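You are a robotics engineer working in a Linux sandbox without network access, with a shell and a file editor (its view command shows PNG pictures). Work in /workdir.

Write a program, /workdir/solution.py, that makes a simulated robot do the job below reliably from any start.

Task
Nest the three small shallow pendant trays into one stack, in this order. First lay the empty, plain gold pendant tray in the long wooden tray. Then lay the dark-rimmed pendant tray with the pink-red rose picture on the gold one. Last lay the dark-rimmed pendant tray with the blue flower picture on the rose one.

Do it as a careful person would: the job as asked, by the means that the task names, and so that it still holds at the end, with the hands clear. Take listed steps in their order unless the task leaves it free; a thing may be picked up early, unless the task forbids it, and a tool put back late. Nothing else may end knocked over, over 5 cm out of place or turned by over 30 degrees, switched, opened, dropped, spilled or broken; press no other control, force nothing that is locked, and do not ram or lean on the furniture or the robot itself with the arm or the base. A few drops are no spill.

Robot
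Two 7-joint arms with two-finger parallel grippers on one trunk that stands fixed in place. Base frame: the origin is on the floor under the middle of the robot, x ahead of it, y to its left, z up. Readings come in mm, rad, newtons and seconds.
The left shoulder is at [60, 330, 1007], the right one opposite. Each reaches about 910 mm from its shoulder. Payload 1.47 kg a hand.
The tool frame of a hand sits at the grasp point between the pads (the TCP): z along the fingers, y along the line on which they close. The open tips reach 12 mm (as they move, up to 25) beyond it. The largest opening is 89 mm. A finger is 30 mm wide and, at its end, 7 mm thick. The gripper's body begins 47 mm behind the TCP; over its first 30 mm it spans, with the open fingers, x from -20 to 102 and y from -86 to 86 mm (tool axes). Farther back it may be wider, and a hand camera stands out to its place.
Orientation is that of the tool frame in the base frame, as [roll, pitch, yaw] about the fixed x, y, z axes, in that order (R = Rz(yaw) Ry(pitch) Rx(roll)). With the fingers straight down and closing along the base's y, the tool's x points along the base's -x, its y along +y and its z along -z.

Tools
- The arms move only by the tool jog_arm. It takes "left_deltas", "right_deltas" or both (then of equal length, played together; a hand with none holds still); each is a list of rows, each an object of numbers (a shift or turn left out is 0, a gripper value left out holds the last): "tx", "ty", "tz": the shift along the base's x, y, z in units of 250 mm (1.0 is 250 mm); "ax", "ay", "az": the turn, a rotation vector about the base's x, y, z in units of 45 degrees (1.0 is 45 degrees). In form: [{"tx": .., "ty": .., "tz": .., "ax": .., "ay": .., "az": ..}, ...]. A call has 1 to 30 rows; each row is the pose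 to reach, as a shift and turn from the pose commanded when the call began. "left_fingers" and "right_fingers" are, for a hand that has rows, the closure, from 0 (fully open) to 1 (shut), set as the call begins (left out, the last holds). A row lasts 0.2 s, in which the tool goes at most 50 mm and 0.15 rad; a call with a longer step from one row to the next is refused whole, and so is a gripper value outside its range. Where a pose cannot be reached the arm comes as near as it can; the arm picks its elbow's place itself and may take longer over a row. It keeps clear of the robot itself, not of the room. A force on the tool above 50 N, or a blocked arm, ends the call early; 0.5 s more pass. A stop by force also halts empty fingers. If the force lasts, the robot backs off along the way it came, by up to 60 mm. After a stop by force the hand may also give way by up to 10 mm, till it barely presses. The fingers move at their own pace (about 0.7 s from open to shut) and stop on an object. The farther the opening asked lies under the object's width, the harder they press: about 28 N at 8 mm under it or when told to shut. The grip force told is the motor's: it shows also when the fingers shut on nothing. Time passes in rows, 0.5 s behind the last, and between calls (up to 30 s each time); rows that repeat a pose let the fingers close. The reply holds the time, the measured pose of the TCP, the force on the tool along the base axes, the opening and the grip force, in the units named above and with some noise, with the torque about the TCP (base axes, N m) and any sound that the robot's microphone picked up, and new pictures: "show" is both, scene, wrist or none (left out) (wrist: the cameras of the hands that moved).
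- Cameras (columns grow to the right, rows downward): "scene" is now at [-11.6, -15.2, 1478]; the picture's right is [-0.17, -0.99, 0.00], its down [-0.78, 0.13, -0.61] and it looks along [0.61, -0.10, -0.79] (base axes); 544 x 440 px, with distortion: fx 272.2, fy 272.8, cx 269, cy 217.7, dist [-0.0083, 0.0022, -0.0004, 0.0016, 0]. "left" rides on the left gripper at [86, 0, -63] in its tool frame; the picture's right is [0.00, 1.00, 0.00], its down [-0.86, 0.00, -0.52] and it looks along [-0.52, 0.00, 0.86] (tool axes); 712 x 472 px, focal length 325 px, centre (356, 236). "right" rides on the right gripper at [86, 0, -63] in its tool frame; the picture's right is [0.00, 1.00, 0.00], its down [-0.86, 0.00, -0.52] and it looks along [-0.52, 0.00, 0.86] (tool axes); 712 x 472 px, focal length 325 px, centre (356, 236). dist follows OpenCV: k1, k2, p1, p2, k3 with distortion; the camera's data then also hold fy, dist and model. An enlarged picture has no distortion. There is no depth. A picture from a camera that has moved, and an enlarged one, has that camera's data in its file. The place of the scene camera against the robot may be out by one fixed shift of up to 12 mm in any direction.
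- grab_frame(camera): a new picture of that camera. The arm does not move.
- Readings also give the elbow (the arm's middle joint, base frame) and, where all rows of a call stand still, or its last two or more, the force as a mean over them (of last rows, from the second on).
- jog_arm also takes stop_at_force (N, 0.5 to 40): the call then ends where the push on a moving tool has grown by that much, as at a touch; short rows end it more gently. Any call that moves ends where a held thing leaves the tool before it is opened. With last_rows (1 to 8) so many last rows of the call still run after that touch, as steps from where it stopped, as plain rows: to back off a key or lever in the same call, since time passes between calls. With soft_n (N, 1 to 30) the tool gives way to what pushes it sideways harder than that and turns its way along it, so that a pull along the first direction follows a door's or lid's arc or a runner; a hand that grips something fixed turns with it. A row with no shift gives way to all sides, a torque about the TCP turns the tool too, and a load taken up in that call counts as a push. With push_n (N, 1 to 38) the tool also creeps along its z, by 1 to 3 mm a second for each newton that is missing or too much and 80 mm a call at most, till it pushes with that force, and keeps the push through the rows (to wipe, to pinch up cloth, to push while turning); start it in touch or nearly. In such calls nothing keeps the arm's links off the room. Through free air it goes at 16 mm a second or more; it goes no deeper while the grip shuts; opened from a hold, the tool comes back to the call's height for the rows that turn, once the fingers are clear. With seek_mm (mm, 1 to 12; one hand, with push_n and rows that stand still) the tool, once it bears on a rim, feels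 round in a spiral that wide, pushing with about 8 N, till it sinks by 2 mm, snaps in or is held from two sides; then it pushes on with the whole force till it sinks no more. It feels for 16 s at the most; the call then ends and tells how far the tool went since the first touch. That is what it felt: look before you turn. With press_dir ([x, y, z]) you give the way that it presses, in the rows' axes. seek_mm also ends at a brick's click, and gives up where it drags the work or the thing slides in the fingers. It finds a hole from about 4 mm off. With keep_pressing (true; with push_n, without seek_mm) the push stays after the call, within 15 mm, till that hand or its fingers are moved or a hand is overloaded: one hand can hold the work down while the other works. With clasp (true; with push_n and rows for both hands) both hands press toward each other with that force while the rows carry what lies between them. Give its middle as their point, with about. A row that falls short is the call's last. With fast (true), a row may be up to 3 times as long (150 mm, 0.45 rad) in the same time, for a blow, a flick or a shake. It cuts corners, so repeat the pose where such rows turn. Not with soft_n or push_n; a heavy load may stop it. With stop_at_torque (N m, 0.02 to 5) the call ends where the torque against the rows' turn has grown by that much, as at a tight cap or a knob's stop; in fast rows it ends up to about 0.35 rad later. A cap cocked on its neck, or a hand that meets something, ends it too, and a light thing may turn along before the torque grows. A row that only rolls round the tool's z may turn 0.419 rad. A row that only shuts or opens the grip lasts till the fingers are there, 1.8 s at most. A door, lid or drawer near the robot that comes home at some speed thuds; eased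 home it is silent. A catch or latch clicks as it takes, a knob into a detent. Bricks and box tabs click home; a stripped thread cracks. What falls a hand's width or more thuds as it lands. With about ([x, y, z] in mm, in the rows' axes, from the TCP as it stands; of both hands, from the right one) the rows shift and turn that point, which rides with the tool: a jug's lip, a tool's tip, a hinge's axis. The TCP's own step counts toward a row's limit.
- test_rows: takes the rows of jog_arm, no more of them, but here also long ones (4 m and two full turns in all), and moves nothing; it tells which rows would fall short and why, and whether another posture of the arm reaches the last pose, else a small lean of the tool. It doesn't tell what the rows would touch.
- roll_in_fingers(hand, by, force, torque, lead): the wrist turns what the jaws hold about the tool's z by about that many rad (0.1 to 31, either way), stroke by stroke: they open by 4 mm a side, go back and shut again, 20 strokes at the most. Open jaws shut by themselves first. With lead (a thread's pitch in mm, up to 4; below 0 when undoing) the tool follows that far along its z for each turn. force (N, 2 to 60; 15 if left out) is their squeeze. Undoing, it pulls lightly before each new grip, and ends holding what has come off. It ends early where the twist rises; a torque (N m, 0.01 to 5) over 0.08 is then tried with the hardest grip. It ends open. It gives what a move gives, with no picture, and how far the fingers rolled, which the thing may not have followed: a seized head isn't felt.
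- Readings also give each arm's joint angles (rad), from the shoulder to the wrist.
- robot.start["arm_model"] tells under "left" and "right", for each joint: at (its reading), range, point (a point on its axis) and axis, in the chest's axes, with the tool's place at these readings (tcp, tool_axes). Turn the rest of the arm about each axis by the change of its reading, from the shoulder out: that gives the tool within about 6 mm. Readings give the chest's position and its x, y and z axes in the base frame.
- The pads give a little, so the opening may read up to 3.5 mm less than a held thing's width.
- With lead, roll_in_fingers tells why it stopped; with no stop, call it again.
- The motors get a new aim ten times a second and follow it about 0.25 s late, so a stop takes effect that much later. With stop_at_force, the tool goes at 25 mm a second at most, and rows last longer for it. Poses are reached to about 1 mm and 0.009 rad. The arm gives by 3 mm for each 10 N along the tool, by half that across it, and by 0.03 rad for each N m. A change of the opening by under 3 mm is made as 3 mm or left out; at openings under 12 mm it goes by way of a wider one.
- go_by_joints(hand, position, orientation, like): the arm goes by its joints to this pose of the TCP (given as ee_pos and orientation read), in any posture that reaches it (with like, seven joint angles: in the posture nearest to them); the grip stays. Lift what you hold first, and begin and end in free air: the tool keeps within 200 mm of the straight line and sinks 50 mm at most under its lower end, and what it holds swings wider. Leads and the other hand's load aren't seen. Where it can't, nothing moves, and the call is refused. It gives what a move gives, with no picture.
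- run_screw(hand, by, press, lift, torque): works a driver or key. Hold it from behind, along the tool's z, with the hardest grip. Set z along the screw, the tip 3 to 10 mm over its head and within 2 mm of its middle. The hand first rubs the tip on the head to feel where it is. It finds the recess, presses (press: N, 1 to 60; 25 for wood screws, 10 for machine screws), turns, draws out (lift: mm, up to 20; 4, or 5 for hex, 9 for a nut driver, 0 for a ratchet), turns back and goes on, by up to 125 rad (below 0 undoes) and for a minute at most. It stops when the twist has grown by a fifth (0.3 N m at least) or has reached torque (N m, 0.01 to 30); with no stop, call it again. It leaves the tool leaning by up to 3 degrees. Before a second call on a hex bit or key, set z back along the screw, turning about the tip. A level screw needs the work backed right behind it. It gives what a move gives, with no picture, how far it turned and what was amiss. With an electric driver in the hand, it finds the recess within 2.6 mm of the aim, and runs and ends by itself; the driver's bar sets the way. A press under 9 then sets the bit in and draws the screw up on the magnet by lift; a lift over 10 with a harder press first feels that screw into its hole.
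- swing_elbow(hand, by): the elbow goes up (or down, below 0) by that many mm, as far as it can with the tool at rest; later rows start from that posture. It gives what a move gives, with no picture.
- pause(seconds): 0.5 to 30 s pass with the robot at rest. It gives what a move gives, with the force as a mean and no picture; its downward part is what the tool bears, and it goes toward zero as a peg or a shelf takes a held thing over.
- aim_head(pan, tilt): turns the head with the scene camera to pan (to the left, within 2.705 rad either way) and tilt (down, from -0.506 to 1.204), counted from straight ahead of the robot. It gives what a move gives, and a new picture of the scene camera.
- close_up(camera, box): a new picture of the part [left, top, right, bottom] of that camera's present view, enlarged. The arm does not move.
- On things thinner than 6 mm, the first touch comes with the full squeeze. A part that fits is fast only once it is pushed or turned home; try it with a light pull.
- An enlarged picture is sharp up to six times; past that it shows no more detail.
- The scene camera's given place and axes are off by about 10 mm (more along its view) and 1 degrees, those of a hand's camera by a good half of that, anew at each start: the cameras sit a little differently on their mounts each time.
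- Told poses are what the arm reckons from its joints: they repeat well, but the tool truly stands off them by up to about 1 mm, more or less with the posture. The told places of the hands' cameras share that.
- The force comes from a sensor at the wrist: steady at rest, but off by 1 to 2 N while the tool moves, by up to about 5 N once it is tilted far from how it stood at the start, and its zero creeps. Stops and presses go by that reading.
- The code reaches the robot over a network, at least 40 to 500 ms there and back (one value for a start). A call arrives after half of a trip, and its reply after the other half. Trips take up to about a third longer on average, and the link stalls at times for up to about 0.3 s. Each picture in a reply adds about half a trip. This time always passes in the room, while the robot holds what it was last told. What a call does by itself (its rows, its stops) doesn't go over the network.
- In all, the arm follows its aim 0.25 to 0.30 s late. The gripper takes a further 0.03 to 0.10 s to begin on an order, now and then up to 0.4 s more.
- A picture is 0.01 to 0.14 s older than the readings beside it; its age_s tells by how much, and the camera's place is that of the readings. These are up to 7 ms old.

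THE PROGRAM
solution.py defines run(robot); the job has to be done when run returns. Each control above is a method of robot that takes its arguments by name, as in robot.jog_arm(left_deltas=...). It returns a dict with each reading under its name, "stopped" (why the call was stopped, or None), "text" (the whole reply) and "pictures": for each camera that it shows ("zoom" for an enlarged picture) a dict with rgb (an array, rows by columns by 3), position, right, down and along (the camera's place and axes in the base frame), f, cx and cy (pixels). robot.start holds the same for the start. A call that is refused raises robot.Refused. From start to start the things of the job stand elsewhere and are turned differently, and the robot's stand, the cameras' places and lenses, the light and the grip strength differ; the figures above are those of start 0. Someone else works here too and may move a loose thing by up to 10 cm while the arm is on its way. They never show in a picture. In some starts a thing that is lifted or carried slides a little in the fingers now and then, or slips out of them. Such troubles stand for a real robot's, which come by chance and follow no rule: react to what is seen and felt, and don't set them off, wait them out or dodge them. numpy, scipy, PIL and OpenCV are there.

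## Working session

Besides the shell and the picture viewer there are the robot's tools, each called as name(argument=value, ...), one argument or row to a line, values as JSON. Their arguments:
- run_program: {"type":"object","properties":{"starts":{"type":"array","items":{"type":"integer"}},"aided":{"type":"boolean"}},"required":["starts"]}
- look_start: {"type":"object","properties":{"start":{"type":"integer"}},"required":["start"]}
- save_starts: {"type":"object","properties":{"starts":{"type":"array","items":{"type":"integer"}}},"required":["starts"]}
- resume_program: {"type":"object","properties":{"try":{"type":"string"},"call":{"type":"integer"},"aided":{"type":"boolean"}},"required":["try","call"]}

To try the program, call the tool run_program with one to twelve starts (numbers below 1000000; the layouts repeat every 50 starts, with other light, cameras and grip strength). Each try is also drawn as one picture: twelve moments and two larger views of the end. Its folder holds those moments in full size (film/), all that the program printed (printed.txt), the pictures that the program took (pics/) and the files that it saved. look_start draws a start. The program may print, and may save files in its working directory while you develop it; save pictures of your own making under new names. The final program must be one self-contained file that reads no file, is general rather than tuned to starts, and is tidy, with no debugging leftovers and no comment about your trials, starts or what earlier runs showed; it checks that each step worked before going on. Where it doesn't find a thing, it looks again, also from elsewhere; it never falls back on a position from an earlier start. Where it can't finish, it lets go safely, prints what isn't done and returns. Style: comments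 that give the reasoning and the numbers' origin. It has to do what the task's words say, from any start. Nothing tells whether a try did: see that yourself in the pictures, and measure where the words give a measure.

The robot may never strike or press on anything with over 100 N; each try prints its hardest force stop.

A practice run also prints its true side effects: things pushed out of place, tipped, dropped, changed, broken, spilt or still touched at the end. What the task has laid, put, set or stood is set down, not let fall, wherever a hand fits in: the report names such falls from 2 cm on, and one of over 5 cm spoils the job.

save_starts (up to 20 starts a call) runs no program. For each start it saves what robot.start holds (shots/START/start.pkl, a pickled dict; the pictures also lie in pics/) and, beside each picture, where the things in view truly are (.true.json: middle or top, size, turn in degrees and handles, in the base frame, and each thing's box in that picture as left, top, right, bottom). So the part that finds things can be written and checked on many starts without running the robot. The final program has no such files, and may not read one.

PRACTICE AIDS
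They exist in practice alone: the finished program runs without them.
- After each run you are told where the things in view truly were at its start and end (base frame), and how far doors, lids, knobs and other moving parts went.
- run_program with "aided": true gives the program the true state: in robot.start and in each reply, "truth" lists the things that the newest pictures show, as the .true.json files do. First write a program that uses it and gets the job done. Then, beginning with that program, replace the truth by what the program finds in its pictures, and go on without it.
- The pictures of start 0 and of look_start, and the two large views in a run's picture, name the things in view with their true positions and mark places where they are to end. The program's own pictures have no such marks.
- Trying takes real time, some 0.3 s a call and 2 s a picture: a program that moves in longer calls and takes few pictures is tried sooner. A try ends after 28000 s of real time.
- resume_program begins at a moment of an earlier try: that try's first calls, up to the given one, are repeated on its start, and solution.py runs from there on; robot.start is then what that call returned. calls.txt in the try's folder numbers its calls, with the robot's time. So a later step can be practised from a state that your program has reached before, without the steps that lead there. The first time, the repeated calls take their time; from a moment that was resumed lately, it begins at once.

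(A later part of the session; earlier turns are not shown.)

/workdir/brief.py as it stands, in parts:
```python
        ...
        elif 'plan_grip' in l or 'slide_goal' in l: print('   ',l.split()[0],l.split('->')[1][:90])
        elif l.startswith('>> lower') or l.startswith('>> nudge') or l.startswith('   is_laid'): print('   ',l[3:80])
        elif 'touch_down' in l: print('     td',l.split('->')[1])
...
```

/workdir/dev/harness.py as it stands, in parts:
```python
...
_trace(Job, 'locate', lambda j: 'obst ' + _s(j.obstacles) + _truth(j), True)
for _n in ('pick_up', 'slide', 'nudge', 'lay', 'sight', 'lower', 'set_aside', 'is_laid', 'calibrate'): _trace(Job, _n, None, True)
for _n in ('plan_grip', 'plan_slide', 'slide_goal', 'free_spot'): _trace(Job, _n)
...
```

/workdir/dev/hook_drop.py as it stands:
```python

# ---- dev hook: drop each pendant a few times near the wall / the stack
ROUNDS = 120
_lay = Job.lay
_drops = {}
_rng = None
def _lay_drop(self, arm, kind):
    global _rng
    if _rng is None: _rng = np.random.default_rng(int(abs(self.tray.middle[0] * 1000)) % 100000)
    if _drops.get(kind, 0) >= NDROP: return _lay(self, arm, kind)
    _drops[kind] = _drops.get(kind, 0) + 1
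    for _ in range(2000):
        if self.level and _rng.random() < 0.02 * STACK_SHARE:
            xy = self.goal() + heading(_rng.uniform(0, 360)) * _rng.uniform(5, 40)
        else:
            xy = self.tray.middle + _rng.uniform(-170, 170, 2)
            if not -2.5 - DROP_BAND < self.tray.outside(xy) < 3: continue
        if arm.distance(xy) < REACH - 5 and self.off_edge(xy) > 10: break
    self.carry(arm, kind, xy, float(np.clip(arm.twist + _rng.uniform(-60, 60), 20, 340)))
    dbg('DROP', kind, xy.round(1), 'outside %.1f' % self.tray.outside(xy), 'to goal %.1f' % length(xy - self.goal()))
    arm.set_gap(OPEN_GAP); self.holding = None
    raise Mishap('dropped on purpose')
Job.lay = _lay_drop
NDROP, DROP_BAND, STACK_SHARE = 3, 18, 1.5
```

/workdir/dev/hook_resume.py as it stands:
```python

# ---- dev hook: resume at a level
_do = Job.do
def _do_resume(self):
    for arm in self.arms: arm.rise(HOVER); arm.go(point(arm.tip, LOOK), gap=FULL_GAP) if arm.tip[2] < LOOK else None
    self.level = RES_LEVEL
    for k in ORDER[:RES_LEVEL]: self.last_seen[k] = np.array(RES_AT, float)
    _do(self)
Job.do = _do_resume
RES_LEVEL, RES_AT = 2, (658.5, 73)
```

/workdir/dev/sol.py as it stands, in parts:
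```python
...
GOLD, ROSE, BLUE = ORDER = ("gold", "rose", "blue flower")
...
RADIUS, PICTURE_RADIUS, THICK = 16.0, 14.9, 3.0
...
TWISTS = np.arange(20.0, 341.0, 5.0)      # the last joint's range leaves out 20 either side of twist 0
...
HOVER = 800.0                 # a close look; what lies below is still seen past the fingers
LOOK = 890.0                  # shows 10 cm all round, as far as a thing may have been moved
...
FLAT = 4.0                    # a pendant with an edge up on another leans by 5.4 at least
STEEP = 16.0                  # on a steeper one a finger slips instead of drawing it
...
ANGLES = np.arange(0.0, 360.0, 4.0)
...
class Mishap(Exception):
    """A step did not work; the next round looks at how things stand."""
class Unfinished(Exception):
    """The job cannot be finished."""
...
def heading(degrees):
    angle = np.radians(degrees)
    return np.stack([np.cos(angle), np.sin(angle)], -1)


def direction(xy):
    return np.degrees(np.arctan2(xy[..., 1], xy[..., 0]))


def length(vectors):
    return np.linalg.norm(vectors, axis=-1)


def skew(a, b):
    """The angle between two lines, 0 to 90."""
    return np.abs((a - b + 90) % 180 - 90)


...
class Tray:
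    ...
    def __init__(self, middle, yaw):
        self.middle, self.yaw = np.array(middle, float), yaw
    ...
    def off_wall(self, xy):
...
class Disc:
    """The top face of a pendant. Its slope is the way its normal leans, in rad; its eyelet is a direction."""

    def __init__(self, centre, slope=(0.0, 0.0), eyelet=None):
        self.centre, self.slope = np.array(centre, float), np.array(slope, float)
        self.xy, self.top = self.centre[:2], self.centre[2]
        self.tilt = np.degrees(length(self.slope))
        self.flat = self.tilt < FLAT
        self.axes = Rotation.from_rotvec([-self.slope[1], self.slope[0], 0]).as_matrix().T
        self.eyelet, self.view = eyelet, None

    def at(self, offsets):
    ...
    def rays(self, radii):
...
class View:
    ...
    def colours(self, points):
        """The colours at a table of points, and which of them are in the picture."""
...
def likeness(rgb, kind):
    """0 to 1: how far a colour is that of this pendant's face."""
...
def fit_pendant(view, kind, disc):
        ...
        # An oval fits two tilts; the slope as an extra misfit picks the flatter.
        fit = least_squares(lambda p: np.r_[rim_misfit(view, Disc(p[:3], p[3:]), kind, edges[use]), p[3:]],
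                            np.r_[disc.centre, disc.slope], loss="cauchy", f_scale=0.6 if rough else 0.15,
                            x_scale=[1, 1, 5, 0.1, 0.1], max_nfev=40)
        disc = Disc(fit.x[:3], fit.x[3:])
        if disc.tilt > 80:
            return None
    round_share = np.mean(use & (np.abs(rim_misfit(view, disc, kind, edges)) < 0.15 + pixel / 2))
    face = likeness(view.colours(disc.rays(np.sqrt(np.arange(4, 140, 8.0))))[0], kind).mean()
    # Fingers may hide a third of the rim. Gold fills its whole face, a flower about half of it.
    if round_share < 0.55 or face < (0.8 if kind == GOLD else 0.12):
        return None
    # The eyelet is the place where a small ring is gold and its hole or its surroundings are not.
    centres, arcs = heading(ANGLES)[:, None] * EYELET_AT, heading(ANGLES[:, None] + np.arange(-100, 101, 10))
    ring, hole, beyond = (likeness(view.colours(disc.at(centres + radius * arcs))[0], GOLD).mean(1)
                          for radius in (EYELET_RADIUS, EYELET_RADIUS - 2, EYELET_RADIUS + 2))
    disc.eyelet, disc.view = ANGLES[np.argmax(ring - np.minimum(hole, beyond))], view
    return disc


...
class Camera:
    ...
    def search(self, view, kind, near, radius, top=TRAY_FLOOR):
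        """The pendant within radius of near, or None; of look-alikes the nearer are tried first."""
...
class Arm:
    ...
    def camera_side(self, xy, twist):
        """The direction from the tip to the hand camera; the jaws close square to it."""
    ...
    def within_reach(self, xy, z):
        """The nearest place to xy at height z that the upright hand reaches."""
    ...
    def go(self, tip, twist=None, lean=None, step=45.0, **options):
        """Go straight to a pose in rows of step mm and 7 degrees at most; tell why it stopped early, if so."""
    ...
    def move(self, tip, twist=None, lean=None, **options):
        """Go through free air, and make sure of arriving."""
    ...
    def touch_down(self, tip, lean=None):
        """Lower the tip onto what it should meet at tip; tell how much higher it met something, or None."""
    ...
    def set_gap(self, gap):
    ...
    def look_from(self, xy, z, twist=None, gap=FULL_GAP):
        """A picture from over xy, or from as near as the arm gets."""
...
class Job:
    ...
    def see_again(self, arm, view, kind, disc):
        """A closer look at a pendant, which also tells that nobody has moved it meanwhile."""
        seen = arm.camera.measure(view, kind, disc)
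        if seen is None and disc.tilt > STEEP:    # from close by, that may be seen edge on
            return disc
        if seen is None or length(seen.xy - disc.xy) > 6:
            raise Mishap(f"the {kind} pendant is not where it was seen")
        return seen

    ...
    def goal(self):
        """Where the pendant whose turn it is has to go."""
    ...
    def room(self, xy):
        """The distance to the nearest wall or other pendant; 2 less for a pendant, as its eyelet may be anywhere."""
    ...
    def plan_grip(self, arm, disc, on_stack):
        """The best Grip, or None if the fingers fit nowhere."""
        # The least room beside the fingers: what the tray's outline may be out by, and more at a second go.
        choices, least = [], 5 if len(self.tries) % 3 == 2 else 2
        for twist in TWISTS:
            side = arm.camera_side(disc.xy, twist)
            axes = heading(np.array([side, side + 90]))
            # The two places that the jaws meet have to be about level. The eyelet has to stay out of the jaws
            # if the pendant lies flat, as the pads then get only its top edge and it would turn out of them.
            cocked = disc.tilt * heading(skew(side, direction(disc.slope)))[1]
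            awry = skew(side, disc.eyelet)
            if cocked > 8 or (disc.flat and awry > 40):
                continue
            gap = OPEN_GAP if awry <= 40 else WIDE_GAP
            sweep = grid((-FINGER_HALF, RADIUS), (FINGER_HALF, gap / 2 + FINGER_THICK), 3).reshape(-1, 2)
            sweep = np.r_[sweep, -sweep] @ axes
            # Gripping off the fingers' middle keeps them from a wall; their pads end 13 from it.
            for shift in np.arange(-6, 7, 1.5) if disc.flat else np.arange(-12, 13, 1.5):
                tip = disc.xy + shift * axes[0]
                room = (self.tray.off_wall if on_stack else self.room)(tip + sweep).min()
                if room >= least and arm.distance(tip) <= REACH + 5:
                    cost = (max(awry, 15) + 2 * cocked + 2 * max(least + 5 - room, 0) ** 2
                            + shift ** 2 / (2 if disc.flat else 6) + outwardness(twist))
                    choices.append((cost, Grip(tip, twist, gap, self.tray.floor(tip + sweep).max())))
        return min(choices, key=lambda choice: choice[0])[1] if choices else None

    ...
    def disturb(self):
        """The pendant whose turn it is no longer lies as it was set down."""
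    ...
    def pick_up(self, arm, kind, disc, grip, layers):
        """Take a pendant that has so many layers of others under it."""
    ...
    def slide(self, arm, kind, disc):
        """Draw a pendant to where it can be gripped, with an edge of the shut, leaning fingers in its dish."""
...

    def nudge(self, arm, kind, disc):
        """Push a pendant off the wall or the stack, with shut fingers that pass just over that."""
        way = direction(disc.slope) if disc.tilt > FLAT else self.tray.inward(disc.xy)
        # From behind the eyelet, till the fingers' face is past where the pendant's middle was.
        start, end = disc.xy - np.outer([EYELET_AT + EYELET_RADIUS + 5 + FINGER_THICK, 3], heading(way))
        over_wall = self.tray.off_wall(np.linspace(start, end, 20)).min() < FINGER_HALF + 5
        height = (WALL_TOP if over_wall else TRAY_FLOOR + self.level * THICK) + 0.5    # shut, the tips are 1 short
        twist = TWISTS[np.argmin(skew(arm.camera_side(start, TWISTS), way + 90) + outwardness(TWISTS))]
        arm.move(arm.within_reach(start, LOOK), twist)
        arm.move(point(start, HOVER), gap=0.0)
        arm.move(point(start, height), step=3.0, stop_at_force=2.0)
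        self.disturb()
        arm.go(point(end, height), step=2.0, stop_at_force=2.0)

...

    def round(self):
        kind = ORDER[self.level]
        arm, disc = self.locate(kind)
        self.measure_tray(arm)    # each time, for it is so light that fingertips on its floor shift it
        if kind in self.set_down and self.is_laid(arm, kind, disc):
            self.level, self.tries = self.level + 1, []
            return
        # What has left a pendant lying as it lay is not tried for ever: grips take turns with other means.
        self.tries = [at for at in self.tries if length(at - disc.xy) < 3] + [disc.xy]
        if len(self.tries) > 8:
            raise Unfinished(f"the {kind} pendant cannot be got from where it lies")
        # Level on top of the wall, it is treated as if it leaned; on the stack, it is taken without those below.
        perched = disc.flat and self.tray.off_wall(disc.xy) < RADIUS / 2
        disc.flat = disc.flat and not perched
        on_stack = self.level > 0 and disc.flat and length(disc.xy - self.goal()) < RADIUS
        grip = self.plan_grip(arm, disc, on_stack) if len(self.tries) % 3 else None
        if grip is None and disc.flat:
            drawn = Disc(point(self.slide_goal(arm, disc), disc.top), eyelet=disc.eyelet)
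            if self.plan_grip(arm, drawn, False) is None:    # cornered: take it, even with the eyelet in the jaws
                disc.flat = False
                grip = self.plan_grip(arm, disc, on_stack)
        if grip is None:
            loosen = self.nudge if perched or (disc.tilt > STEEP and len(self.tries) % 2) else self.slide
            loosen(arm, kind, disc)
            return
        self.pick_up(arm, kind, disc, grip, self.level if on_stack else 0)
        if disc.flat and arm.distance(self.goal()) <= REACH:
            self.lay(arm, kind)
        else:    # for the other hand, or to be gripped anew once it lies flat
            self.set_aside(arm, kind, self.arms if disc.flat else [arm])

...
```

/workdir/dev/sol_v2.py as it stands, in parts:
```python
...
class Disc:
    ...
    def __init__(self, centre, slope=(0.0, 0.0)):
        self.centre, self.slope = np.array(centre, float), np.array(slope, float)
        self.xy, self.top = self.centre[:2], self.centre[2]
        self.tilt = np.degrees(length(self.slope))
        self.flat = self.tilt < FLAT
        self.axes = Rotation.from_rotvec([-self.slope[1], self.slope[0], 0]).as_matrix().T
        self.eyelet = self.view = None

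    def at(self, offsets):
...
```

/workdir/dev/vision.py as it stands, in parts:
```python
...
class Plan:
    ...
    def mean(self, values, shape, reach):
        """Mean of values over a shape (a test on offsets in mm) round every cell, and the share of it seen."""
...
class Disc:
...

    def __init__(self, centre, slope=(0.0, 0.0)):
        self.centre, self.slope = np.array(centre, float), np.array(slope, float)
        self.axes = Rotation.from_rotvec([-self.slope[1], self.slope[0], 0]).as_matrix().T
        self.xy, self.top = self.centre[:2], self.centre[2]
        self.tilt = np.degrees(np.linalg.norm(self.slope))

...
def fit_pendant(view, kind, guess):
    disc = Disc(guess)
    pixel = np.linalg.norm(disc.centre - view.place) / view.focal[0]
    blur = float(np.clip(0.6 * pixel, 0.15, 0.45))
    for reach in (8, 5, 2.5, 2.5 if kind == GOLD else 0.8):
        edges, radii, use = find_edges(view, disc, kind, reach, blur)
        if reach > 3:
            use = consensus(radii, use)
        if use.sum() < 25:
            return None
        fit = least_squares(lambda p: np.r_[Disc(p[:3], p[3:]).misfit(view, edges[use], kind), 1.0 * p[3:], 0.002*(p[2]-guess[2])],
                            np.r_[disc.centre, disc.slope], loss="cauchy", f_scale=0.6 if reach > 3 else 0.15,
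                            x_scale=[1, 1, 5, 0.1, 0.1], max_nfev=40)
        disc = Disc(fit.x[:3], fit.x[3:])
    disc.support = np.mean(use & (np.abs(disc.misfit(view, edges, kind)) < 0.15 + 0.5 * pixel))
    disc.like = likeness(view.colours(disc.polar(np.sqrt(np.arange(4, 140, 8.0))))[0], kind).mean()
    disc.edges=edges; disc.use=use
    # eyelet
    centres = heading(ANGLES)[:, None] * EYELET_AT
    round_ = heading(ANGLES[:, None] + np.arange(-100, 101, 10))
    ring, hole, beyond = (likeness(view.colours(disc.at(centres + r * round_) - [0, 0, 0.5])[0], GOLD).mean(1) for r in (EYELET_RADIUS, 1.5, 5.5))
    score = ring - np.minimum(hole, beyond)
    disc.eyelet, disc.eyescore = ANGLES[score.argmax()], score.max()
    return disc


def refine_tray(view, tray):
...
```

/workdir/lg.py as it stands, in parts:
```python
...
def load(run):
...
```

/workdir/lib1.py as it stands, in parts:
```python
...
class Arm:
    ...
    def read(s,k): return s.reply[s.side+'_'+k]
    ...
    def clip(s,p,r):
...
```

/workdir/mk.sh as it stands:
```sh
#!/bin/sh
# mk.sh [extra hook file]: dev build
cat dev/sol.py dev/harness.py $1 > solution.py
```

```bash
cd /workdir && python - <<'E'
s=open('dev/sol.py').read()
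def rep(a,b,n=1):
    global s
    assert s.count(a)==n,(s.count(a),a)
    s=s.replace(a,b)
rep('''    def __init__(self, centre, slope=(0.0, 0.0), eyelet=None):''','''    def __init__(self, centre, slope=(0.0, 0.0)):''')
rep('''        self.eyelet, self.view = eyelet, None
''','''        self.eyelet = self.view = None
''')
rep('''        self.flat = self.tilt < FLAT
''','''        self.flat, self.raised = self.tilt < FLAT, self.tilt > STEEP
''')
rep('''    face = likeness(view.colours(disc.rays(np.sqrt(np.arange(4, 140, 8.0))))[0], kind).mean()
''','''    face = likeness(view.colours(disc.rays(np.sqrt(np.arange(4, 140, 8.0))))[0], kind).mean(1)
''')
rep('''or face < (0.8''','''or face.mean() < (0.8''')
rep('''    disc.eyelet, disc.view = ANGLES[np.argmax(ring - np.minimum(hole, beyond))], view
''','''    score = ring - np.minimum(hole, beyond)
    if kind != GOLD:    # a neighbour's may lie as near, but its own is 50 (give or take 25) clockwise of the flower
        score += 10 * np.minimum(heading(ANGLES + 50 - direction(face @ heading(ANGLES)))[:, 0], heading(25)[0])
    disc.eyelet, disc.view = ANGLES[score.argmax()], view
''')
rep('''            # The two places that the jaws meet have to be about level. The eyelet has to stay out of the jaws
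            # if the pendant lies flat, as the pads then get only its top edge and it would turn out of them.
''','''            # The two places that the jaws meet have to be about level. The eyelet has to stay out of the jaws
            # unless the pendant is well off the ground: a fingertip would ride up on it with a jolt.
''')
rep('''            awry = skew(side, disc.eyelet)
            if cocked > 8 or (disc.flat and awry > 40):
''','''            awry = 0 if disc.eyelet is None else skew(side, disc.eyelet)
            if cocked > 8 or (awry > 40 and not disc.raised):
''')
rep('''    def nudge(self, arm, kind, disc):''','''    def turn(self, arm, kind, disc, grip):
        """Turn a pendant under the shut fingertips, till its eyelet is out of the way of this grip."""
        by = (arm.camera_side(disc.xy, grip.twist) - disc.eyelet + 90) % 180 - 90
        by /= 0.85    # the share of the hand's turn that the pendant follows
        twist = np.clip(grip.twist - by, TWISTS[0] + max(-by, 0), TWISTS[-1] - max(by, 0))
        arm.move(arm.within_reach(disc.xy, LOOK), twist)
        seen = self.see_again(arm, arm.look_from(disc.xy, HOVER), kind, disc)
        arm.set_gap(0.0)
        early = arm.touch_down(seen.centre)
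        if early is None or early > 7:
            raise Mishap("the fingers did not come down on the pendant")
        self.disturb()
        arm.go(arm.tip, twist + by, push_n=2.0, press_dir=[0, 0, -1])

    def nudge(self, arm, kind, disc):''')
rep('''        if seen is None and disc.tilt > STEEP:''','''        if seen is None and disc.raised:''')
a=s.index('        # What has left a pendant lying as it lay'); b=s.index('        self.pick_up(arm, kind, disc, grip, self.level if on_stack else 0)')
s=s[:a]+'''        # What has left a pendant lying as it lay is not tried for ever: grips take turns with other means.
        mark = disc.xy + 10 * disc.flat * heading(disc.eyelet)
        self.tries = [at for at in self.tries if length(at - mark) < 3] + [mark]
        if len(self.tries) > 8:
            raise Unfinished(f"the {kind} pendant cannot be got from where it lies")
        if disc.flat and self.tray.off_wall(disc.xy) < RADIUS / 2:    # it balances on top of the wall
            disc.flat, disc.raised = False, True
        on_stack = self.level > 0 and disc.flat and length(disc.xy - self.goal()) < RADIUS
        grip = self.plan_grip(arm, disc, on_stack) if len(self.tries) % 3 else None
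        if grip is None:
            self.loosen(arm, kind, disc, on_stack)
            return
'''+s[b:]
rep('''    def round(self):''','''    def loosen(self, arm, kind, disc, on_stack):
        """Bring a pendant that cannot be gripped as it lies to lie better."""
        if disc.raised and (disc.tilt < STEEP or len(self.tries) % 2):
            return self.nudge(arm, kind, disc)
        # If only the eyelet is in the way, turning will do; the corners of the shut fingers sweep 18 all round.
        if disc.flat and len(self.tries) % 3 and (on_stack or self.room(disc.xy) > 19):
            grip = self.plan_grip(arm, Disc(disc.centre), on_stack)
            if grip:
                return self.turn(arm, kind, disc, grip)
        return self.slide(arm, kind, disc)

    def round(self):''')
open('dev/sol.py','w').write(s)
h=open('dev/harness.py').read()
h=h.replace("'slide', 'nudge',","'slide', 'nudge', 'turn',")
open('dev/harness.py','w').write(h)
b=open('brief.py').read().replace("l.startswith('>> nudge')","l.startswith('>> nudge') or l.startswith('>> turn')")
open('brief.py','w').write(b)
E
python eye2.py; python - <<'E'
import pickle
for r in pickle.load(open('/tmp/R.pkl','rb')):
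    if abs(r[1])>12: print(r[0],round(r[1]),r[4:])
E
./mk.sh dev/hook_resume.py
```

```text
gold 422 eyelet wrong 0
   [-179. -172. -157.   39.  157.  175.  180.]
   [-180. -178. -162.   12.  148.  173.  180.]
rose 271 eyelet wrong 2
   [34. 36. 39. 42. 48. 51. 51.]
   [ 2. 15. 28. 42. 56. 63. 89.]
blue flower 369 eyelet wrong 0
   [37. 43. 49. 55. 62. 64. 70.]
   [-13.  25.  38.  46.  55.  60.  86.]
rose -31 (0.5, '011_start18', 177)
gold -13 (31.7, '011_start8', 56)
rose 16 (16.1, '011_start9', 164)
gold 14 (34.2, '014_start12', 40)
```

resume_program(
  try="015_start12",
  call=413,
  aided=true,
)

```text
start 12: the program ran to its end; ended at 718 s after 70 calls; force stops 0; side effects: none; picture: runs/018_start12/film.png
truly, at the start (base frame, mm): empty pendant tray middle [528.0, -93.0, 761.0], turned -124.0 degrees; work tray top [638.0, 153.0, 764.0], turned -86.0 degrees; rose pendant middle [558.0, 414.0, 761.0], turned 47.0 degrees; bluebell pendant middle [522.0, -433.0, 761.0], turned -143.0 degrees; wooden work tray middle [638.0, 153.0, 767.0], turned -86.0 degrees; punch lever middle [873.0, 335.0, 870.0], turned to -18.0 degrees (shut -18.0, open 8.0); punch drawer middle [832.0, 335.0, 770.0], slid to 0.0 (shut 0.0, open 135.0); ochre-inked charm middle [811.0, -3.0, 764.0], turned -52.0 degrees; punch ram middle [880.0, 335.0, 834.0], slid to -17.6 (shut -18.0, open 8.0); purple patterned card middle [795.0, 445.0, 760.0], turned -87.0 degrees; circle punch middle [860.0, 335.0, 810.0], turned -90.0 degrees; finished flower charm middle [893.0, 71.0, 764.0], turned -62.0 degrees; twine loop middle [914.0, 98.0, 761.0]
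truly, at the end (base frame, mm): empty pendant tray middle [660.0, 77.0, 765.0], turned -14.0 degrees; work tray top [652.0, 135.0, 764.0], turned -84.0 degrees; rose pendant middle [658.0, 77.0, 768.0], turned 29.0 degrees; bluebell pendant middle [662.0, 70.0, 771.0], turned -150.0 degrees; kraft price tag middle [752.0, 660.0, 760.0], turned -90.0 degrees; kraft price tag middle [755.0, 745.0, 760.0], turned -90.0 degrees; heat tool switch middle [830.0, -605.0, 814.0], slid to 0.0 (shut 0.0, open 10.0)
truly, parts that move: punch lever turns from -18 (shut) to 8 (open) degrees: -18 at the start, -18 to -18 on the way, -18 at the end; punch drawer slides from 0 (shut) to 135 (open) mm: 0 at the start, 0 to 0 on the way, 0 at the end; punch ram slides from -18 (shut) to 8 (open) mm: -17.6 at the start, -17.6 to -17.6 on the way, -17.6 at the end; heat tool switch slides from 0 (shut) to 10 (open) mm: 0 at the start, 0 to 0 on the way, 0 at the end
The three pendant trays are nested in the wooden tray.
```

```bash
cd /workdir && python brief.py 018_start12
```

```text
===== 018_start12
#20 Tray([645. 136.] 95.5) | tray [651, 135] -85
#22 (left, Disc([667.2 28.7 766.7] tilt 0.4 eye 0.0)) | tray [651, 135] -85 blue [667.  28.] z767 t0 e0
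#25 Tray([651. 137.] 95.2) | tray [651, 135] -85
    plan_grip  None
    plan_grip  ([667.1  30.2], 300.0, 45.0, 764.0)
    turn (left, blue flower, Disc([667.2  28.7 766.7] tilt 0.4 eye 0.0), ([667.1 
     td  -1.4
#37 (left, Disc([666.5 30. 767.7] tilt 0.7 eye 300.0)) | tray [651, 135] -85 blue [666.2  28.6] z767 t0 e297
#40 Tray([651. 137.] 96.0) | tray [651, 135] -85
    plan_grip  ([666.3  31.5], 305.0, 45.0, 764.0)
     td  0.0
    lower (left, blue flower, [659.1  75.6], 770.0, 305.0)
     td  -0.5
#59 (left, Disc([659.2 74.3 772.9] tilt 0.5 eye 300.0)) | tray [652, 135] -84 blue [660.   73.5] z773 t0 e300
#62 Tray([651. 138.] 96.0) | tray [652, 135] -84
    is_laid  -> True
```

```bash
cd /workdir && sed -i 's/NDROP, DROP_BAND, STACK_SHARE = .*/NDROP, DROP_BAND, STACK_SHARE = 3, 18, 3/' dev/hook_drop.py && ./mk.sh dev/hook_drop.py
```

```text
(no output)
```

run_program(
  starts=[62,108,3,7,10,14],
  aided=true,
)

```text
start 62: the program ran to its end; ended at 1124 s after 655 calls; force stops 0; side effects: work tray was pushed out of place; picture: runs/019_start62/film.png
truly, at the start (base frame, mm): empty pendant tray middle [528.0, -93.0, 761.0], turned -124.0 degrees; work tray top [638.0, 153.0, 764.0], turned -86.0 degrees; rose pendant middle [558.0, 414.0, 761.0], turned 47.0 degrees; bluebell pendant middle [522.0, -433.0, 761.0], turned -143.0 degrees; wooden work tray middle [638.0, 153.0, 767.0], turned -86.0 degrees; flat glue brush middle [808.0, -335.0, 764.0], turned 73.0 degrees; navy backing disc middle [812.0, -141.0, 761.0], turned -90.0 degrees; ochre-inked charm middle [811.0, -3.0, 764.0], turned -52.0 degrees
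truly, at the end (base frame, mm): empty pendant tray middle [694.0, 216.0, 765.0], turned 9.0 degrees; work tray top [687.0, 280.0, 764.0], turned -81.0 degrees; rose pendant middle [693.0, 215.0, 768.0], turned 24.0 degrees; bluebell pendant middle [694.0, 215.0, 771.0], turned 10.0 degrees; kraft price tag middle [752.0, 660.0, 760.0], turned -90.0 degrees; kraft price tag middle [755.0, 745.0, 760.0], turned -90.0 degrees; heat tool switch middle [830.0, -605.0, 814.0], slid to 0.0 (shut 0.0, open 10.0)
truly, parts that move: heat tool switch slides from 0 (shut) to 10 (open) mm: 0 at the start, 0 to 0 on the way, 0 at the end; punch lever turns from -18 (shut) to 8 (open) degrees: -18 at the start, -18 to -18 on the way, -18 at the end; punch drawer slides from 0 (shut) to 135 (open) mm: 0 at the start, 0 to 0 on the way, 0 at the end; punch ram slides from -18 (shut) to 8 (open) mm: -17.6 at the start, -17.6 to -17.6 on the way, -17.6 at the end
Looking again: the gold pendant is not in the fingers
Looking again: dropped on purpose
Looking again: dropped on purpose
Looking again: dropped on purpose
Looking again: the gold pendant is not in the fingers
Looking again: the rose pendant is not in the fingers
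Looking again: dropped on purpose
Looking again: dropped on purpose
Looking again: the gold pendant does not lie as it was laid
Looking again: the rose pendant is not in the fingers
Looking again: the blue flower pendant is not in the fingers
Looking again: dropped on purpose
Looking again: dropped on purpose
The three pendant trays are nested in the wooden tray.

start 108: the program ran to its end; ended at 2304 s after 1770 calls; force stops 0; side effects: work tray was pushed out of place; scrap sheet was pushed out of place; picture: runs/019_start108/film.png
truly, at the start (base frame, mm): empty pendant tray middle [652.0, -338.0, 761.0], turned -49.0 degrees; work tray top [600.0, -29.0, 764.0], turned -4.0 degrees; rose pendant middle [560.0, 308.0, 761.0], turned 109.0 degrees; bluebell pendant middle [569.0, -232.0, 761.0], turned 104.0 degrees; wooden work tray middle [600.0, -29.0, 767.0], turned -4.0 degrees; ochre-inked charm middle [811.0, 47.0, 764.0], turned -52.0 degrees; punch drawer middle [832.0, 385.0, 770.0], slid to 0.0 (shut 0.0, open 135.0); punch lever middle [873.0, 385.0, 870.0], turned to -18.0 degrees (shut -18.0, open 8.0)
truly, at the end (base frame, mm): empty pendant tray middle [698.0, -72.0, 765.0], turned -79.0 degrees; work tray top [692.0, -73.0, 764.0], turned -5.0 degrees; rose pendant middle [682.0, -69.0, 768.0], turned 103.0 degrees; bluebell pendant middle [757.0, -93.0, 765.0], turned 179.0 degrees; kraft price tag middle [752.0, 710.0, 760.0], turned -90.0 degrees; kraft price tag middle [755.0, 795.0, 760.0], turned -90.0 degrees; heat tool switch middle [830.0, -555.0, 814.0], slid to 0.0 (shut 0.0, open 10.0); plywood round middle [810.0, 590.0, 761.0], turned -50.0 degrees
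truly, parts that move: punch drawer slides from 0 (shut) to 135 (open) mm: 0 at the start, 0 to 0 on the way, 0 at the end; punch lever turns from -18 (shut) to 8 (open) degrees: -18 at the start, -18 to -18 on the way, -18 at the end; heat tool switch slides from 0 (shut) to 10 (open) mm: 0 at the start, 0 to 0 on the way, 0 at the end; punch ram slides from -18 (shut) to 8 (open) mm: -17.6 at the start, -17.6 to -17.6 on the way, -17.6 at the end
Looking again: the gold pendant is not in the fingers
Looking again: dropped on purpose
Looking again: dropped on purpose
Looking again: dropped on purpose
Looking again: dropped on purpose
Looking again: dropped on purpose
Looking again: dropped on purpose
Looking again: dropped on purpose
Looking again: dropped on purpose
Not finished, as too many steps went wrong. Still to be laid: blue flower.

start 3: the program ran to its end; ended at 1367 s after 873 calls; force stops 0; side effects: none; picture: runs/019_start3/film.png
truly, at the start (base frame, mm): empty pendant tray middle [740.0, -309.0, 761.0], turned -172.0 degrees; work tray top [680.0, -72.0, 764.0], turned -84.0 degrees; rose pendant middle [716.0, 113.0, 761.0], turned 93.0 degrees; bluebell pendant middle [538.0, -422.0, 761.0], turned -72.0 degrees; wooden work tray middle [680.0, -72.0, 767.0], turned -84.0 degrees
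truly, at the end (base frame, mm): empty pendant tray middle [670.0, -6.0, 765.0], turned 65.0 degrees; work tray top [672.0, -76.0, 764.0], turned -83.0 degrees; rose pendant middle [644.0, 6.0, 767.0], turned 134.0 degrees; bluebell pendant middle [538.0, -422.0, 761.0], turned -72.0 degrees; kraft price tag middle [802.0, 710.0, 760.0], turned -90.0 degrees
truly, parts that move: heat tool switch slides from 0 (shut) to 10 (open) mm: 0 at the start, 0 to 0 on the way, 0 at the end; punch drawer slides from 0 (shut) to 135 (open) mm: 0 at the start, 0 to 0 on the way, 0 at the end; punch lever turns from -18 (shut) to 8 (open) degrees: -18 at the start, -18 to -18 on the way, -18 at the end; punch ram slides from -18 (shut) to 8 (open) mm: -17.6 at the start, -17.6 to -17.6 on the way, -17.6 at the end
Looking again: dropped on purpose
Looking again: dropped on purpose
Looking again: dropped on purpose
Looking again: dropped on purpose
Looking again: dropped on purpose
Looking again: stopped in row 19 (left hand): the force on the tool changed by as much as was asked; the commanded pose now lies on the row's line, as far along as the tool got
Looking again: the fingers did not come down beside the pendant
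Looking again: the rose pendant is not in the fingers
Looking again: dropped on purpose
Not finished, as the rose pendant cannot be got from where it lies. Still to be laid: rose, blue flower.

start 7: the program ran to its end; ended at 1014 s after 742 calls; force stops 0; side effects: none; picture: runs/019_start7/film.png
truly, at the start (base frame, mm): empty pendant tray middle [630.0, -391.0, 761.0], turned -142.0 degrees; work tray top [633.0, 131.0, 764.0], turned -62.0 degrees; rose pendant middle [685.0, 405.0, 761.0], turned -25.0 degrees; bluebell pendant middle [677.0, -313.0, 761.0], turned 3.0 degrees; wooden work tray middle [633.0, 131.0, 767.0], turned -62.0 degrees
truly, at the end (base frame, mm): empty pendant tray middle [597.0, 96.0, 765.0], turned 28.0 degrees; work tray top [604.0, 114.0, 764.0], turned -74.0 degrees; rose pendant middle [599.0, 94.0, 768.0], turned 5.0 degrees; bluebell pendant middle [633.0, -62.0, 761.0], turned 148.0 degrees; kraft price tag middle [802.0, 710.0, 760.0], turned -90.0 degrees
truly, parts that move: heat tool switch slides from 0 (shut) to 10 (open) mm: 0 at the start, 0 to 0 on the way, 0 at the end; punch lever turns from -18 (shut) to 8 (open) degrees: -18 at the start, -18 to -18 on the way, -18 at the end; punch drawer slides from 0 (shut) to 135 (open) mm: 0 at the start, 0 to 0 on the way, 0 at the end; punch ram slides from -18 (shut) to 8 (open) mm: -17.6 at the start, -17.6 to -17.6 on the way, -17.6 at the end
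Looking again: dropped on purpose
Looking again: dropped on purpose
Looking again: dropped on purpose
Looking again: dropped on purpose
Looking again: dropped on purpose
Looking again: dropped on purpose
Looking again: dropped on purpose
Looking again: dropped on purpose
Looking again: dropped on purpose
Looking again: the blue flower pendant is not in the fingers
Looking again: the rose pendant does not lie as it was laid
Looking again: the gold pendant does not lie as it was laid
Not finished, as the gold pendant is not to be found. Still to be laid: gold, rose, blue flower.

start 10: the program ran to its end; ended at 728 s after 527 calls; force stops 0; side effects: none; picture: runs/019_start10/film.png
truly, at the start (base frame, mm): empty pendant tray middle [506.0, -107.0, 761.0], turned -71.0 degrees; work tray top [627.0, 158.0, 764.0], turned -73.0 degrees; rose pendant middle [611.0, 390.0, 761.0], turned -102.0 degrees; bluebell pendant middle [702.0, -241.0, 761.0], turned 109.0 degrees; wooden work tray middle [627.0, 158.0, 767.0], turned -73.0 degrees
truly, at the end (base frame, mm): empty pendant tray middle [653.0, 70.0, 765.0], turned -16.0 degrees; work tray top [635.0, 135.0, 764.0], turned -73.0 degrees; rose pendant middle [651.0, 70.0, 768.0], turned 16.0 degrees; bluebell pendant middle [653.0, 70.0, 771.0], turned 4.0 degrees; kraft price tag middle [752.0, 760.0, 760.0], turned -90.0 degrees; kraft price tag middle [755.0, 845.0, 760.0], turned -90.0 degrees; plywood round middle [810.0, 640.0, 761.0], turned -50.0 degrees; purple patterned card middle [795.0, 545.0, 760.0], turned -87.0 degrees
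truly, parts that move: punch lever turns from -18 (shut) to 8 (open) degrees: -18 at the start, -18 to -18 on the way, -18 at the end; punch drawer slides from 0 (shut) to 135 (open) mm: 0 at the start, 0 to 0 on the way, 0 at the end; punch ram slides from -18 (shut) to 8 (open) mm: -17.6 at the start, -17.6 to -17.6 on the way, -17.6 at the end
Looking again: the gold pendant is not in the fingers
Looking again: dropped on purpose
Looking again: dropped on purpose
Looking again: dropped on purpose
Looking again: dropped on purpose
Looking again: dropped on purpose
Looking again: dropped on purpose
Looking again: dropped on purpose
Looking again: dropped on purpose
Looking again: the fingers did not come down beside the pendant
Looking again: dropped on purpose
The three pendant trays are nested in the wooden tray.

start 14: the program ran to its end; ended at 2691 s after 2186 calls; force stops 0; side effects: none; picture: runs/019_start14/film.png
truly, at the start (base frame, mm): empty pendant tray middle [606.0, -24.0, 761.0], turned 140.0 degrees; work tray top [739.0, 61.0, 764.0], turned -87.0 degrees; rose pendant middle [644.0, 180.0, 761.0], turned 5.0 degrees; bluebell pendant middle [603.0, -195.0, 761.0], turned 19.0 degrees; wooden work tray middle [739.0, 61.0, 767.0], turned -87.0 degrees; ochre-inked charm middle [911.0, 96.0, 764.0], turned -52.0 degrees; punch lever middle [973.0, 435.0, 870.0], turned to -18.0 degrees (shut -18.0, open 8.0)
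truly, at the end (base frame, mm): empty pendant tray middle [624.0, 64.0, 761.0], turned 105.0 degrees; work tray top [752.0, 98.0, 764.0], turned -86.0 degrees; rose pendant middle [644.0, 180.0, 761.0], turned 5.0 degrees; bluebell pendant middle [603.0, -195.0, 761.0], turned 19.0 degrees
truly, parts that move: punch lever turns from -18 (shut) to 8 (open) degrees: -18 at the start, -18 to -18 on the way, -18 at the end; punch drawer slides from 0 (shut) to 135 (open) mm: 0 at the start, 0 to 0 on the way, 0 at the end; punch ram slides from -18 (shut) to 8 (open) mm: -17.6 at the start, -17.6 to -17.6 on the way, -17.6 at the end
Looking again: the gold pendant is not where it was seen
Looking again: the gold pendant is not in the fingers
Looking again: dropped on purpose
Looking again: stopped in row 19 (left hand): the force on the tool changed by as much as was asked; the commanded pose now lies on the row's line, as far along as the tool got
Looking again: the gold pendant is not in the fingers
Looking again: dropped on purpose
Looking again: dropped on purpose
Looking again: the gold pendant is not in the fingers
Looking again: the gold pendant is not in the fingers
Looking again: the gold pendant is not in the fingers
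Looking again: the gold pendant is not in the fingers
Not finished, as too many steps went wrong. Still to be laid: gold, rose, blue flower.
```

```bash
cd /workdir && cat > b2.py <<'E'
import sys,re
# one line per round
for d in sys.argv[1:]:
    print('=====',d); last=''; line=''
    for l in open('runs/%s/debug.txt'%d):
        l=l.rstrip()
        if l.startswith('      #'): last=l.split()[0]; continue
        if l.startswith('>> locate'): kind={'g':'empt','r':'rose','b':'blue'}[l[11]]; print(line); line=''
        elif l.startswith('   locate'):
            m=re.search(r'\((\w)\w+, Disc\(\[(.*?)\] tilt (\S+)',l); c=[round(float(v)) for v in m.group(2).split()]
            t=re.search(r'tray \[(\S+)\.0, (\S+)\.0, \S+ (\S+?)\.0',l); k=re.search(kind+r' \[(.*?)\] z(\d+) t(\d+) e(\d+)',l)
            line+='%s %s %s %d,%d t%d'%(last,m.group(1),kind[0],c[0],c[1],float(m.group(3)))+(' z%s e%s'%(k.group(2),k.group(4)) if k else '')+(' T%s,%s,%s'%t.groups() if t else '')
        elif l.startswith('DROP'): line+=' DROP'
        elif l.startswith('!!'):
            e=' !'+re.sub(r"the |pendant |Mishap|[()']",'',l.split(' ',2)[2])[:28]
            if not line.endswith(e): line+=e
        elif 'slide_goal' in l: line+=' >'+','.join(str(round(float(v))) for v in l.split('->')[1].strip(' []').split())
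        elif l.startswith('>> lower'): line+=' low'+','.join(str(round(float(v))) for v in re.search(r'\[(.*?)\]',l).group(1).split())
        elif l[:3]=='>> ' and l.split()[1] in('slide','nudge','turn','pick_up','lay','survey','calibrate'): line+=' '+l.split()[1][:5]+(l.strip()[-2] if 'pick' in l else '')
        elif l.startswith('   is_laid'): line+=' laid='+l.split('->')[1].strip()
        elif 'touch_down' in l: line+=' td'+l.split('->')[1].strip()
        elif 'overhang' in l and not l.strip().endswith(' 0.0'): line+=' oh'+l.split('->')[1].strip()
    print(line)
E
python b2.py 019_start62 019_start7
```

```text
===== 019_start62
 surve
 calib#22 r e 525,-90 t0 z763 e326 T638,153,-86 pick_0 td0.0 low525,-90 td-0.2
 calib#57 l e 526,-90 t0 z763 e326 T638,153,-86 pick_0 td0.0 !gold is not in fingers
#71 l e 525,-90 t0 z763 e329 T638,153,-86 slide >525,-74 td-1.2
#85 l e 526,-72 t0 z763 e329 T638,153,-86 pick_0 td0.2 DROP
#101 l e 696,33 t0 z777 e345 T638,153,-86 pick_0 low650,70 td-0.1
#119 l e 662,74 t0 z767 e348 T639,151,-86 pick_0 td0.3 DROP
#135 l e 599,136 t19 z780 e355 T639,151,-86 pick_0 low635,135 td-0.1
#152 l e 621,133 t1 z767 e354 T639,150,-86 pick_0 td-0.2 DROP
#168 l e 676,156 t26 z781 e356 T639,150,-86 pick_0 low645,155 td-0.2
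#187 l e 657,155 t1 z767 e353 T639,150,-86 pick_0 td0.1 lay low644,80 !gold is not in fingers
#202 l e 651,100 t0 z767 e51 T640,144,-86 pick_0 td0.1 lay low646,74 td0.2
#220 l e 646,75 t0 z767 e78 T645,142,-84 laid=True
#228 l r 562,411 t0 z763 e137 T645,142,-84 pick_0 td0.3
#247 l r 582,335 t0 z763 e122 T645,142,-84 pick_0 td0.2 DROP
#263 l r 625,88 t7 z772 e105 T645,142,-84 slide >637,136 td-1.0
#278 l r 632,116 t6 z771 e104 T651,164,-84 slide >644,160 td-0.5
#293 l r 638,138 t5 z771 e104 T657,185,-85 slide >650,182 td-0.4
#308 l r 646,163 t5 z771 e105 T664,206,-84 slide >658,203 td-0.2
#323 l r 654,184 t5 z771 e105 T671,227,-83 slide >666,224 td-0.6
#338 l r 661,204 t5 z771 e105 T677,245,-83 slide >673,244 td-0.6
#353 l r 668,224 t5 z771 e106 T683,265,-83 slide >680,264 td-0.7
#368 l r 674,242 t5 z771 e106 T689,283,-83 slide >682,278 td-1.6
#382 l r 681,281 t0 z767 e105 T689,283,-83 pick_0 td0.2 DROP
#399 l r 649,318 t15 z778 e149 T686,282,-84 pick_0 low675,325 td0.2
#416 l r 664,325 t0 z767 e148 T686,282,-84 pick_0 td0.1 lay low675,325 td0.3 !gold does not lie as it was 
 calib#460 l e 692,223 t0 z767 e77 T688,286,-84 pick_0 td-0.3 lay low697,216 td-0.1
#478 l e 698,216 t0 z767 e97 T693,285,-82 laid=True
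#486 l r 678,326 t0 z767 e120 T693,285,-82 pick_0 td0.2 !rose is not in fingers
#501 l r 680,328 t0 z767 e124 T690,282,-82 pick_0 td0.3 lay low694,210 td-0.1
#523 l r 694,211 t0 z770 e114 T687,280,-81 laid=True
#535 r b 520,-429 t0 z763 e307 T687,280,-81 pick_0 td0.0 low505,-200 td-0.3
#558 l b 506,-201 t0 z763 e335 T687,280,-81 pick_0 td-0.1
#573 l b 658,73 t0 z763 e38 T687,280,-81 pick_0 td0.1 DROP
#589 l b 707,164 t17 z778 e101 T687,280,-81 pick_0 low715,105 td0.1
#607 l b 717,95 t0 z763 e95 T687,280,-81 pick_0 td0.4 DROP
#623 l b 698,202 t0 z773 e125 T687,280,-81 pick_2 lay low694,210 td-0.1
#644 l b 695,210 t0 z773 e100 T687,280,-81 laid=True
===== 019_start7
 surve
 calib#22 r e 627,-389 t1 z763 e308 T633,131,-62 pick_0 td-0.3 low580,-130 td-0.4
 calib#57 l e 580,-129 t1 z763 e335 T633,131,-62 pick_0 td0.0 DROP
#73 l e 702,93 t9 z786 e21 T633,131,-62 pick_0 low670,80 td0.1
#94 l e 683,87 t0 z767 e18 T633,131,-62 pick_0 td0.4 DROP
#110 l e 654,25 t0 z767 e80 T634,129,-62 slide >670,49 td-1.6
#124 l e 668,45 t0 z767 e80 T634,129,-62 pick_0 td0.4 DROP
#140 l e 693,135 t1 z777 e115 T635,128,-62 pick_0 low725,165 td0.1
#161 l e 724,164 t0 z763 e122 T635,128,-62 pick_0 td0.3 lay low663,77 td0.3
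#179 l e 662,78 t0 z767 e128 T635,128,-62 laid=True
#187 l r 683,402 t0 z763 e65 T635,128,-62 pick_0 td0.5 DROP
#204 l r 664,142 t28 z779 e10 T635,128,-62 pick_0 low635,145 td0.1
#225 l r 647,146 t0 z767 e11 T635,128,-62 pick_0 td0.2 DROP
#241 l r 688,55 t6 z771 e344 T637,122,-62 pick_0 low730,155 td0.2
#261 l r 728,158 t0 z763 e357 T639,124,-61 pick_0 td0.2 DROP
#278 l r 661,168 t27 z784 e47 T639,124,-61 nudge
#288 l r 652,161 t15 z778 e13 T639,124,-61 pick_0 low630,155 td0.3
#306 l r 634,157 t0 z767 e12 T639,125,-61 pick_0 td0.1 lay low669,72 td-0.2
#331 l r 668,72 t0 z770 e106 T640,124,-61 laid=True
#342 r b 676,-318 t0 z763 e93 T640,124,-61 pick_0 td-0.2 low580,-130 td-0.4
#365 l b 580,-128 t0 z763 e114 T640,124,-61 pick_0 td0.5 DROP
#382 l b 696,87 t11 z775 e150 T640,124,-61 slide >620,175 td-0.3
#404 l b 690,96 t5 z771 e151 T633,132,-60 slide >626,164 td-0.3
#423 l b 686,101 t0 z767 e152 T630,137,-60 slide >622,165 td-0.6
#441 l b 674,116 t0 z767 e155 T626,141,-60 slide >630,148 td-0.2
#455 l b 659,127 t0 z767 e153 T626,141,-60 turn td-0.8
#469 l b 659,129 t0 z767 e221 T626,141,-60 slide >631,145 td0.0
#483 l b 643,138 t0 z767 e221 T626,141,-60 pick_0 td0.2 DROP
#499 l b 582,285 t27 z779 e223 T630,139,-60 pick_0 low580,320 td-0.3
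#518 l b 588,314 t0 z763 e228 T630,139,-60 pick_0 td0.0 DROP
#535 l b 672,57 t0 z767 e249 T630,139,-60 pick_2 !blue flower is not in finger
#553 l b 672,56 t0 z767 e249 T630,139,-60 slide >584,24 td-0.5
#568 l b 601,20 t0 z767 e233 T598,112,-77 slide >637,20 td-0.7
#582 l b 621,19 t0 z767 e233 T598,112,-77 pick_0 td0.2 lay oh3.0 low635,-60 td0.2 !rose does not lie as it was 
 calib#621 l r 611,55 t0 z770 e91 T601,112,-76 pick_0 td0.3 lay low600,90 td0.5 !gold does not lie as it was 
 surve !Unfinishedgold is not to be 
```

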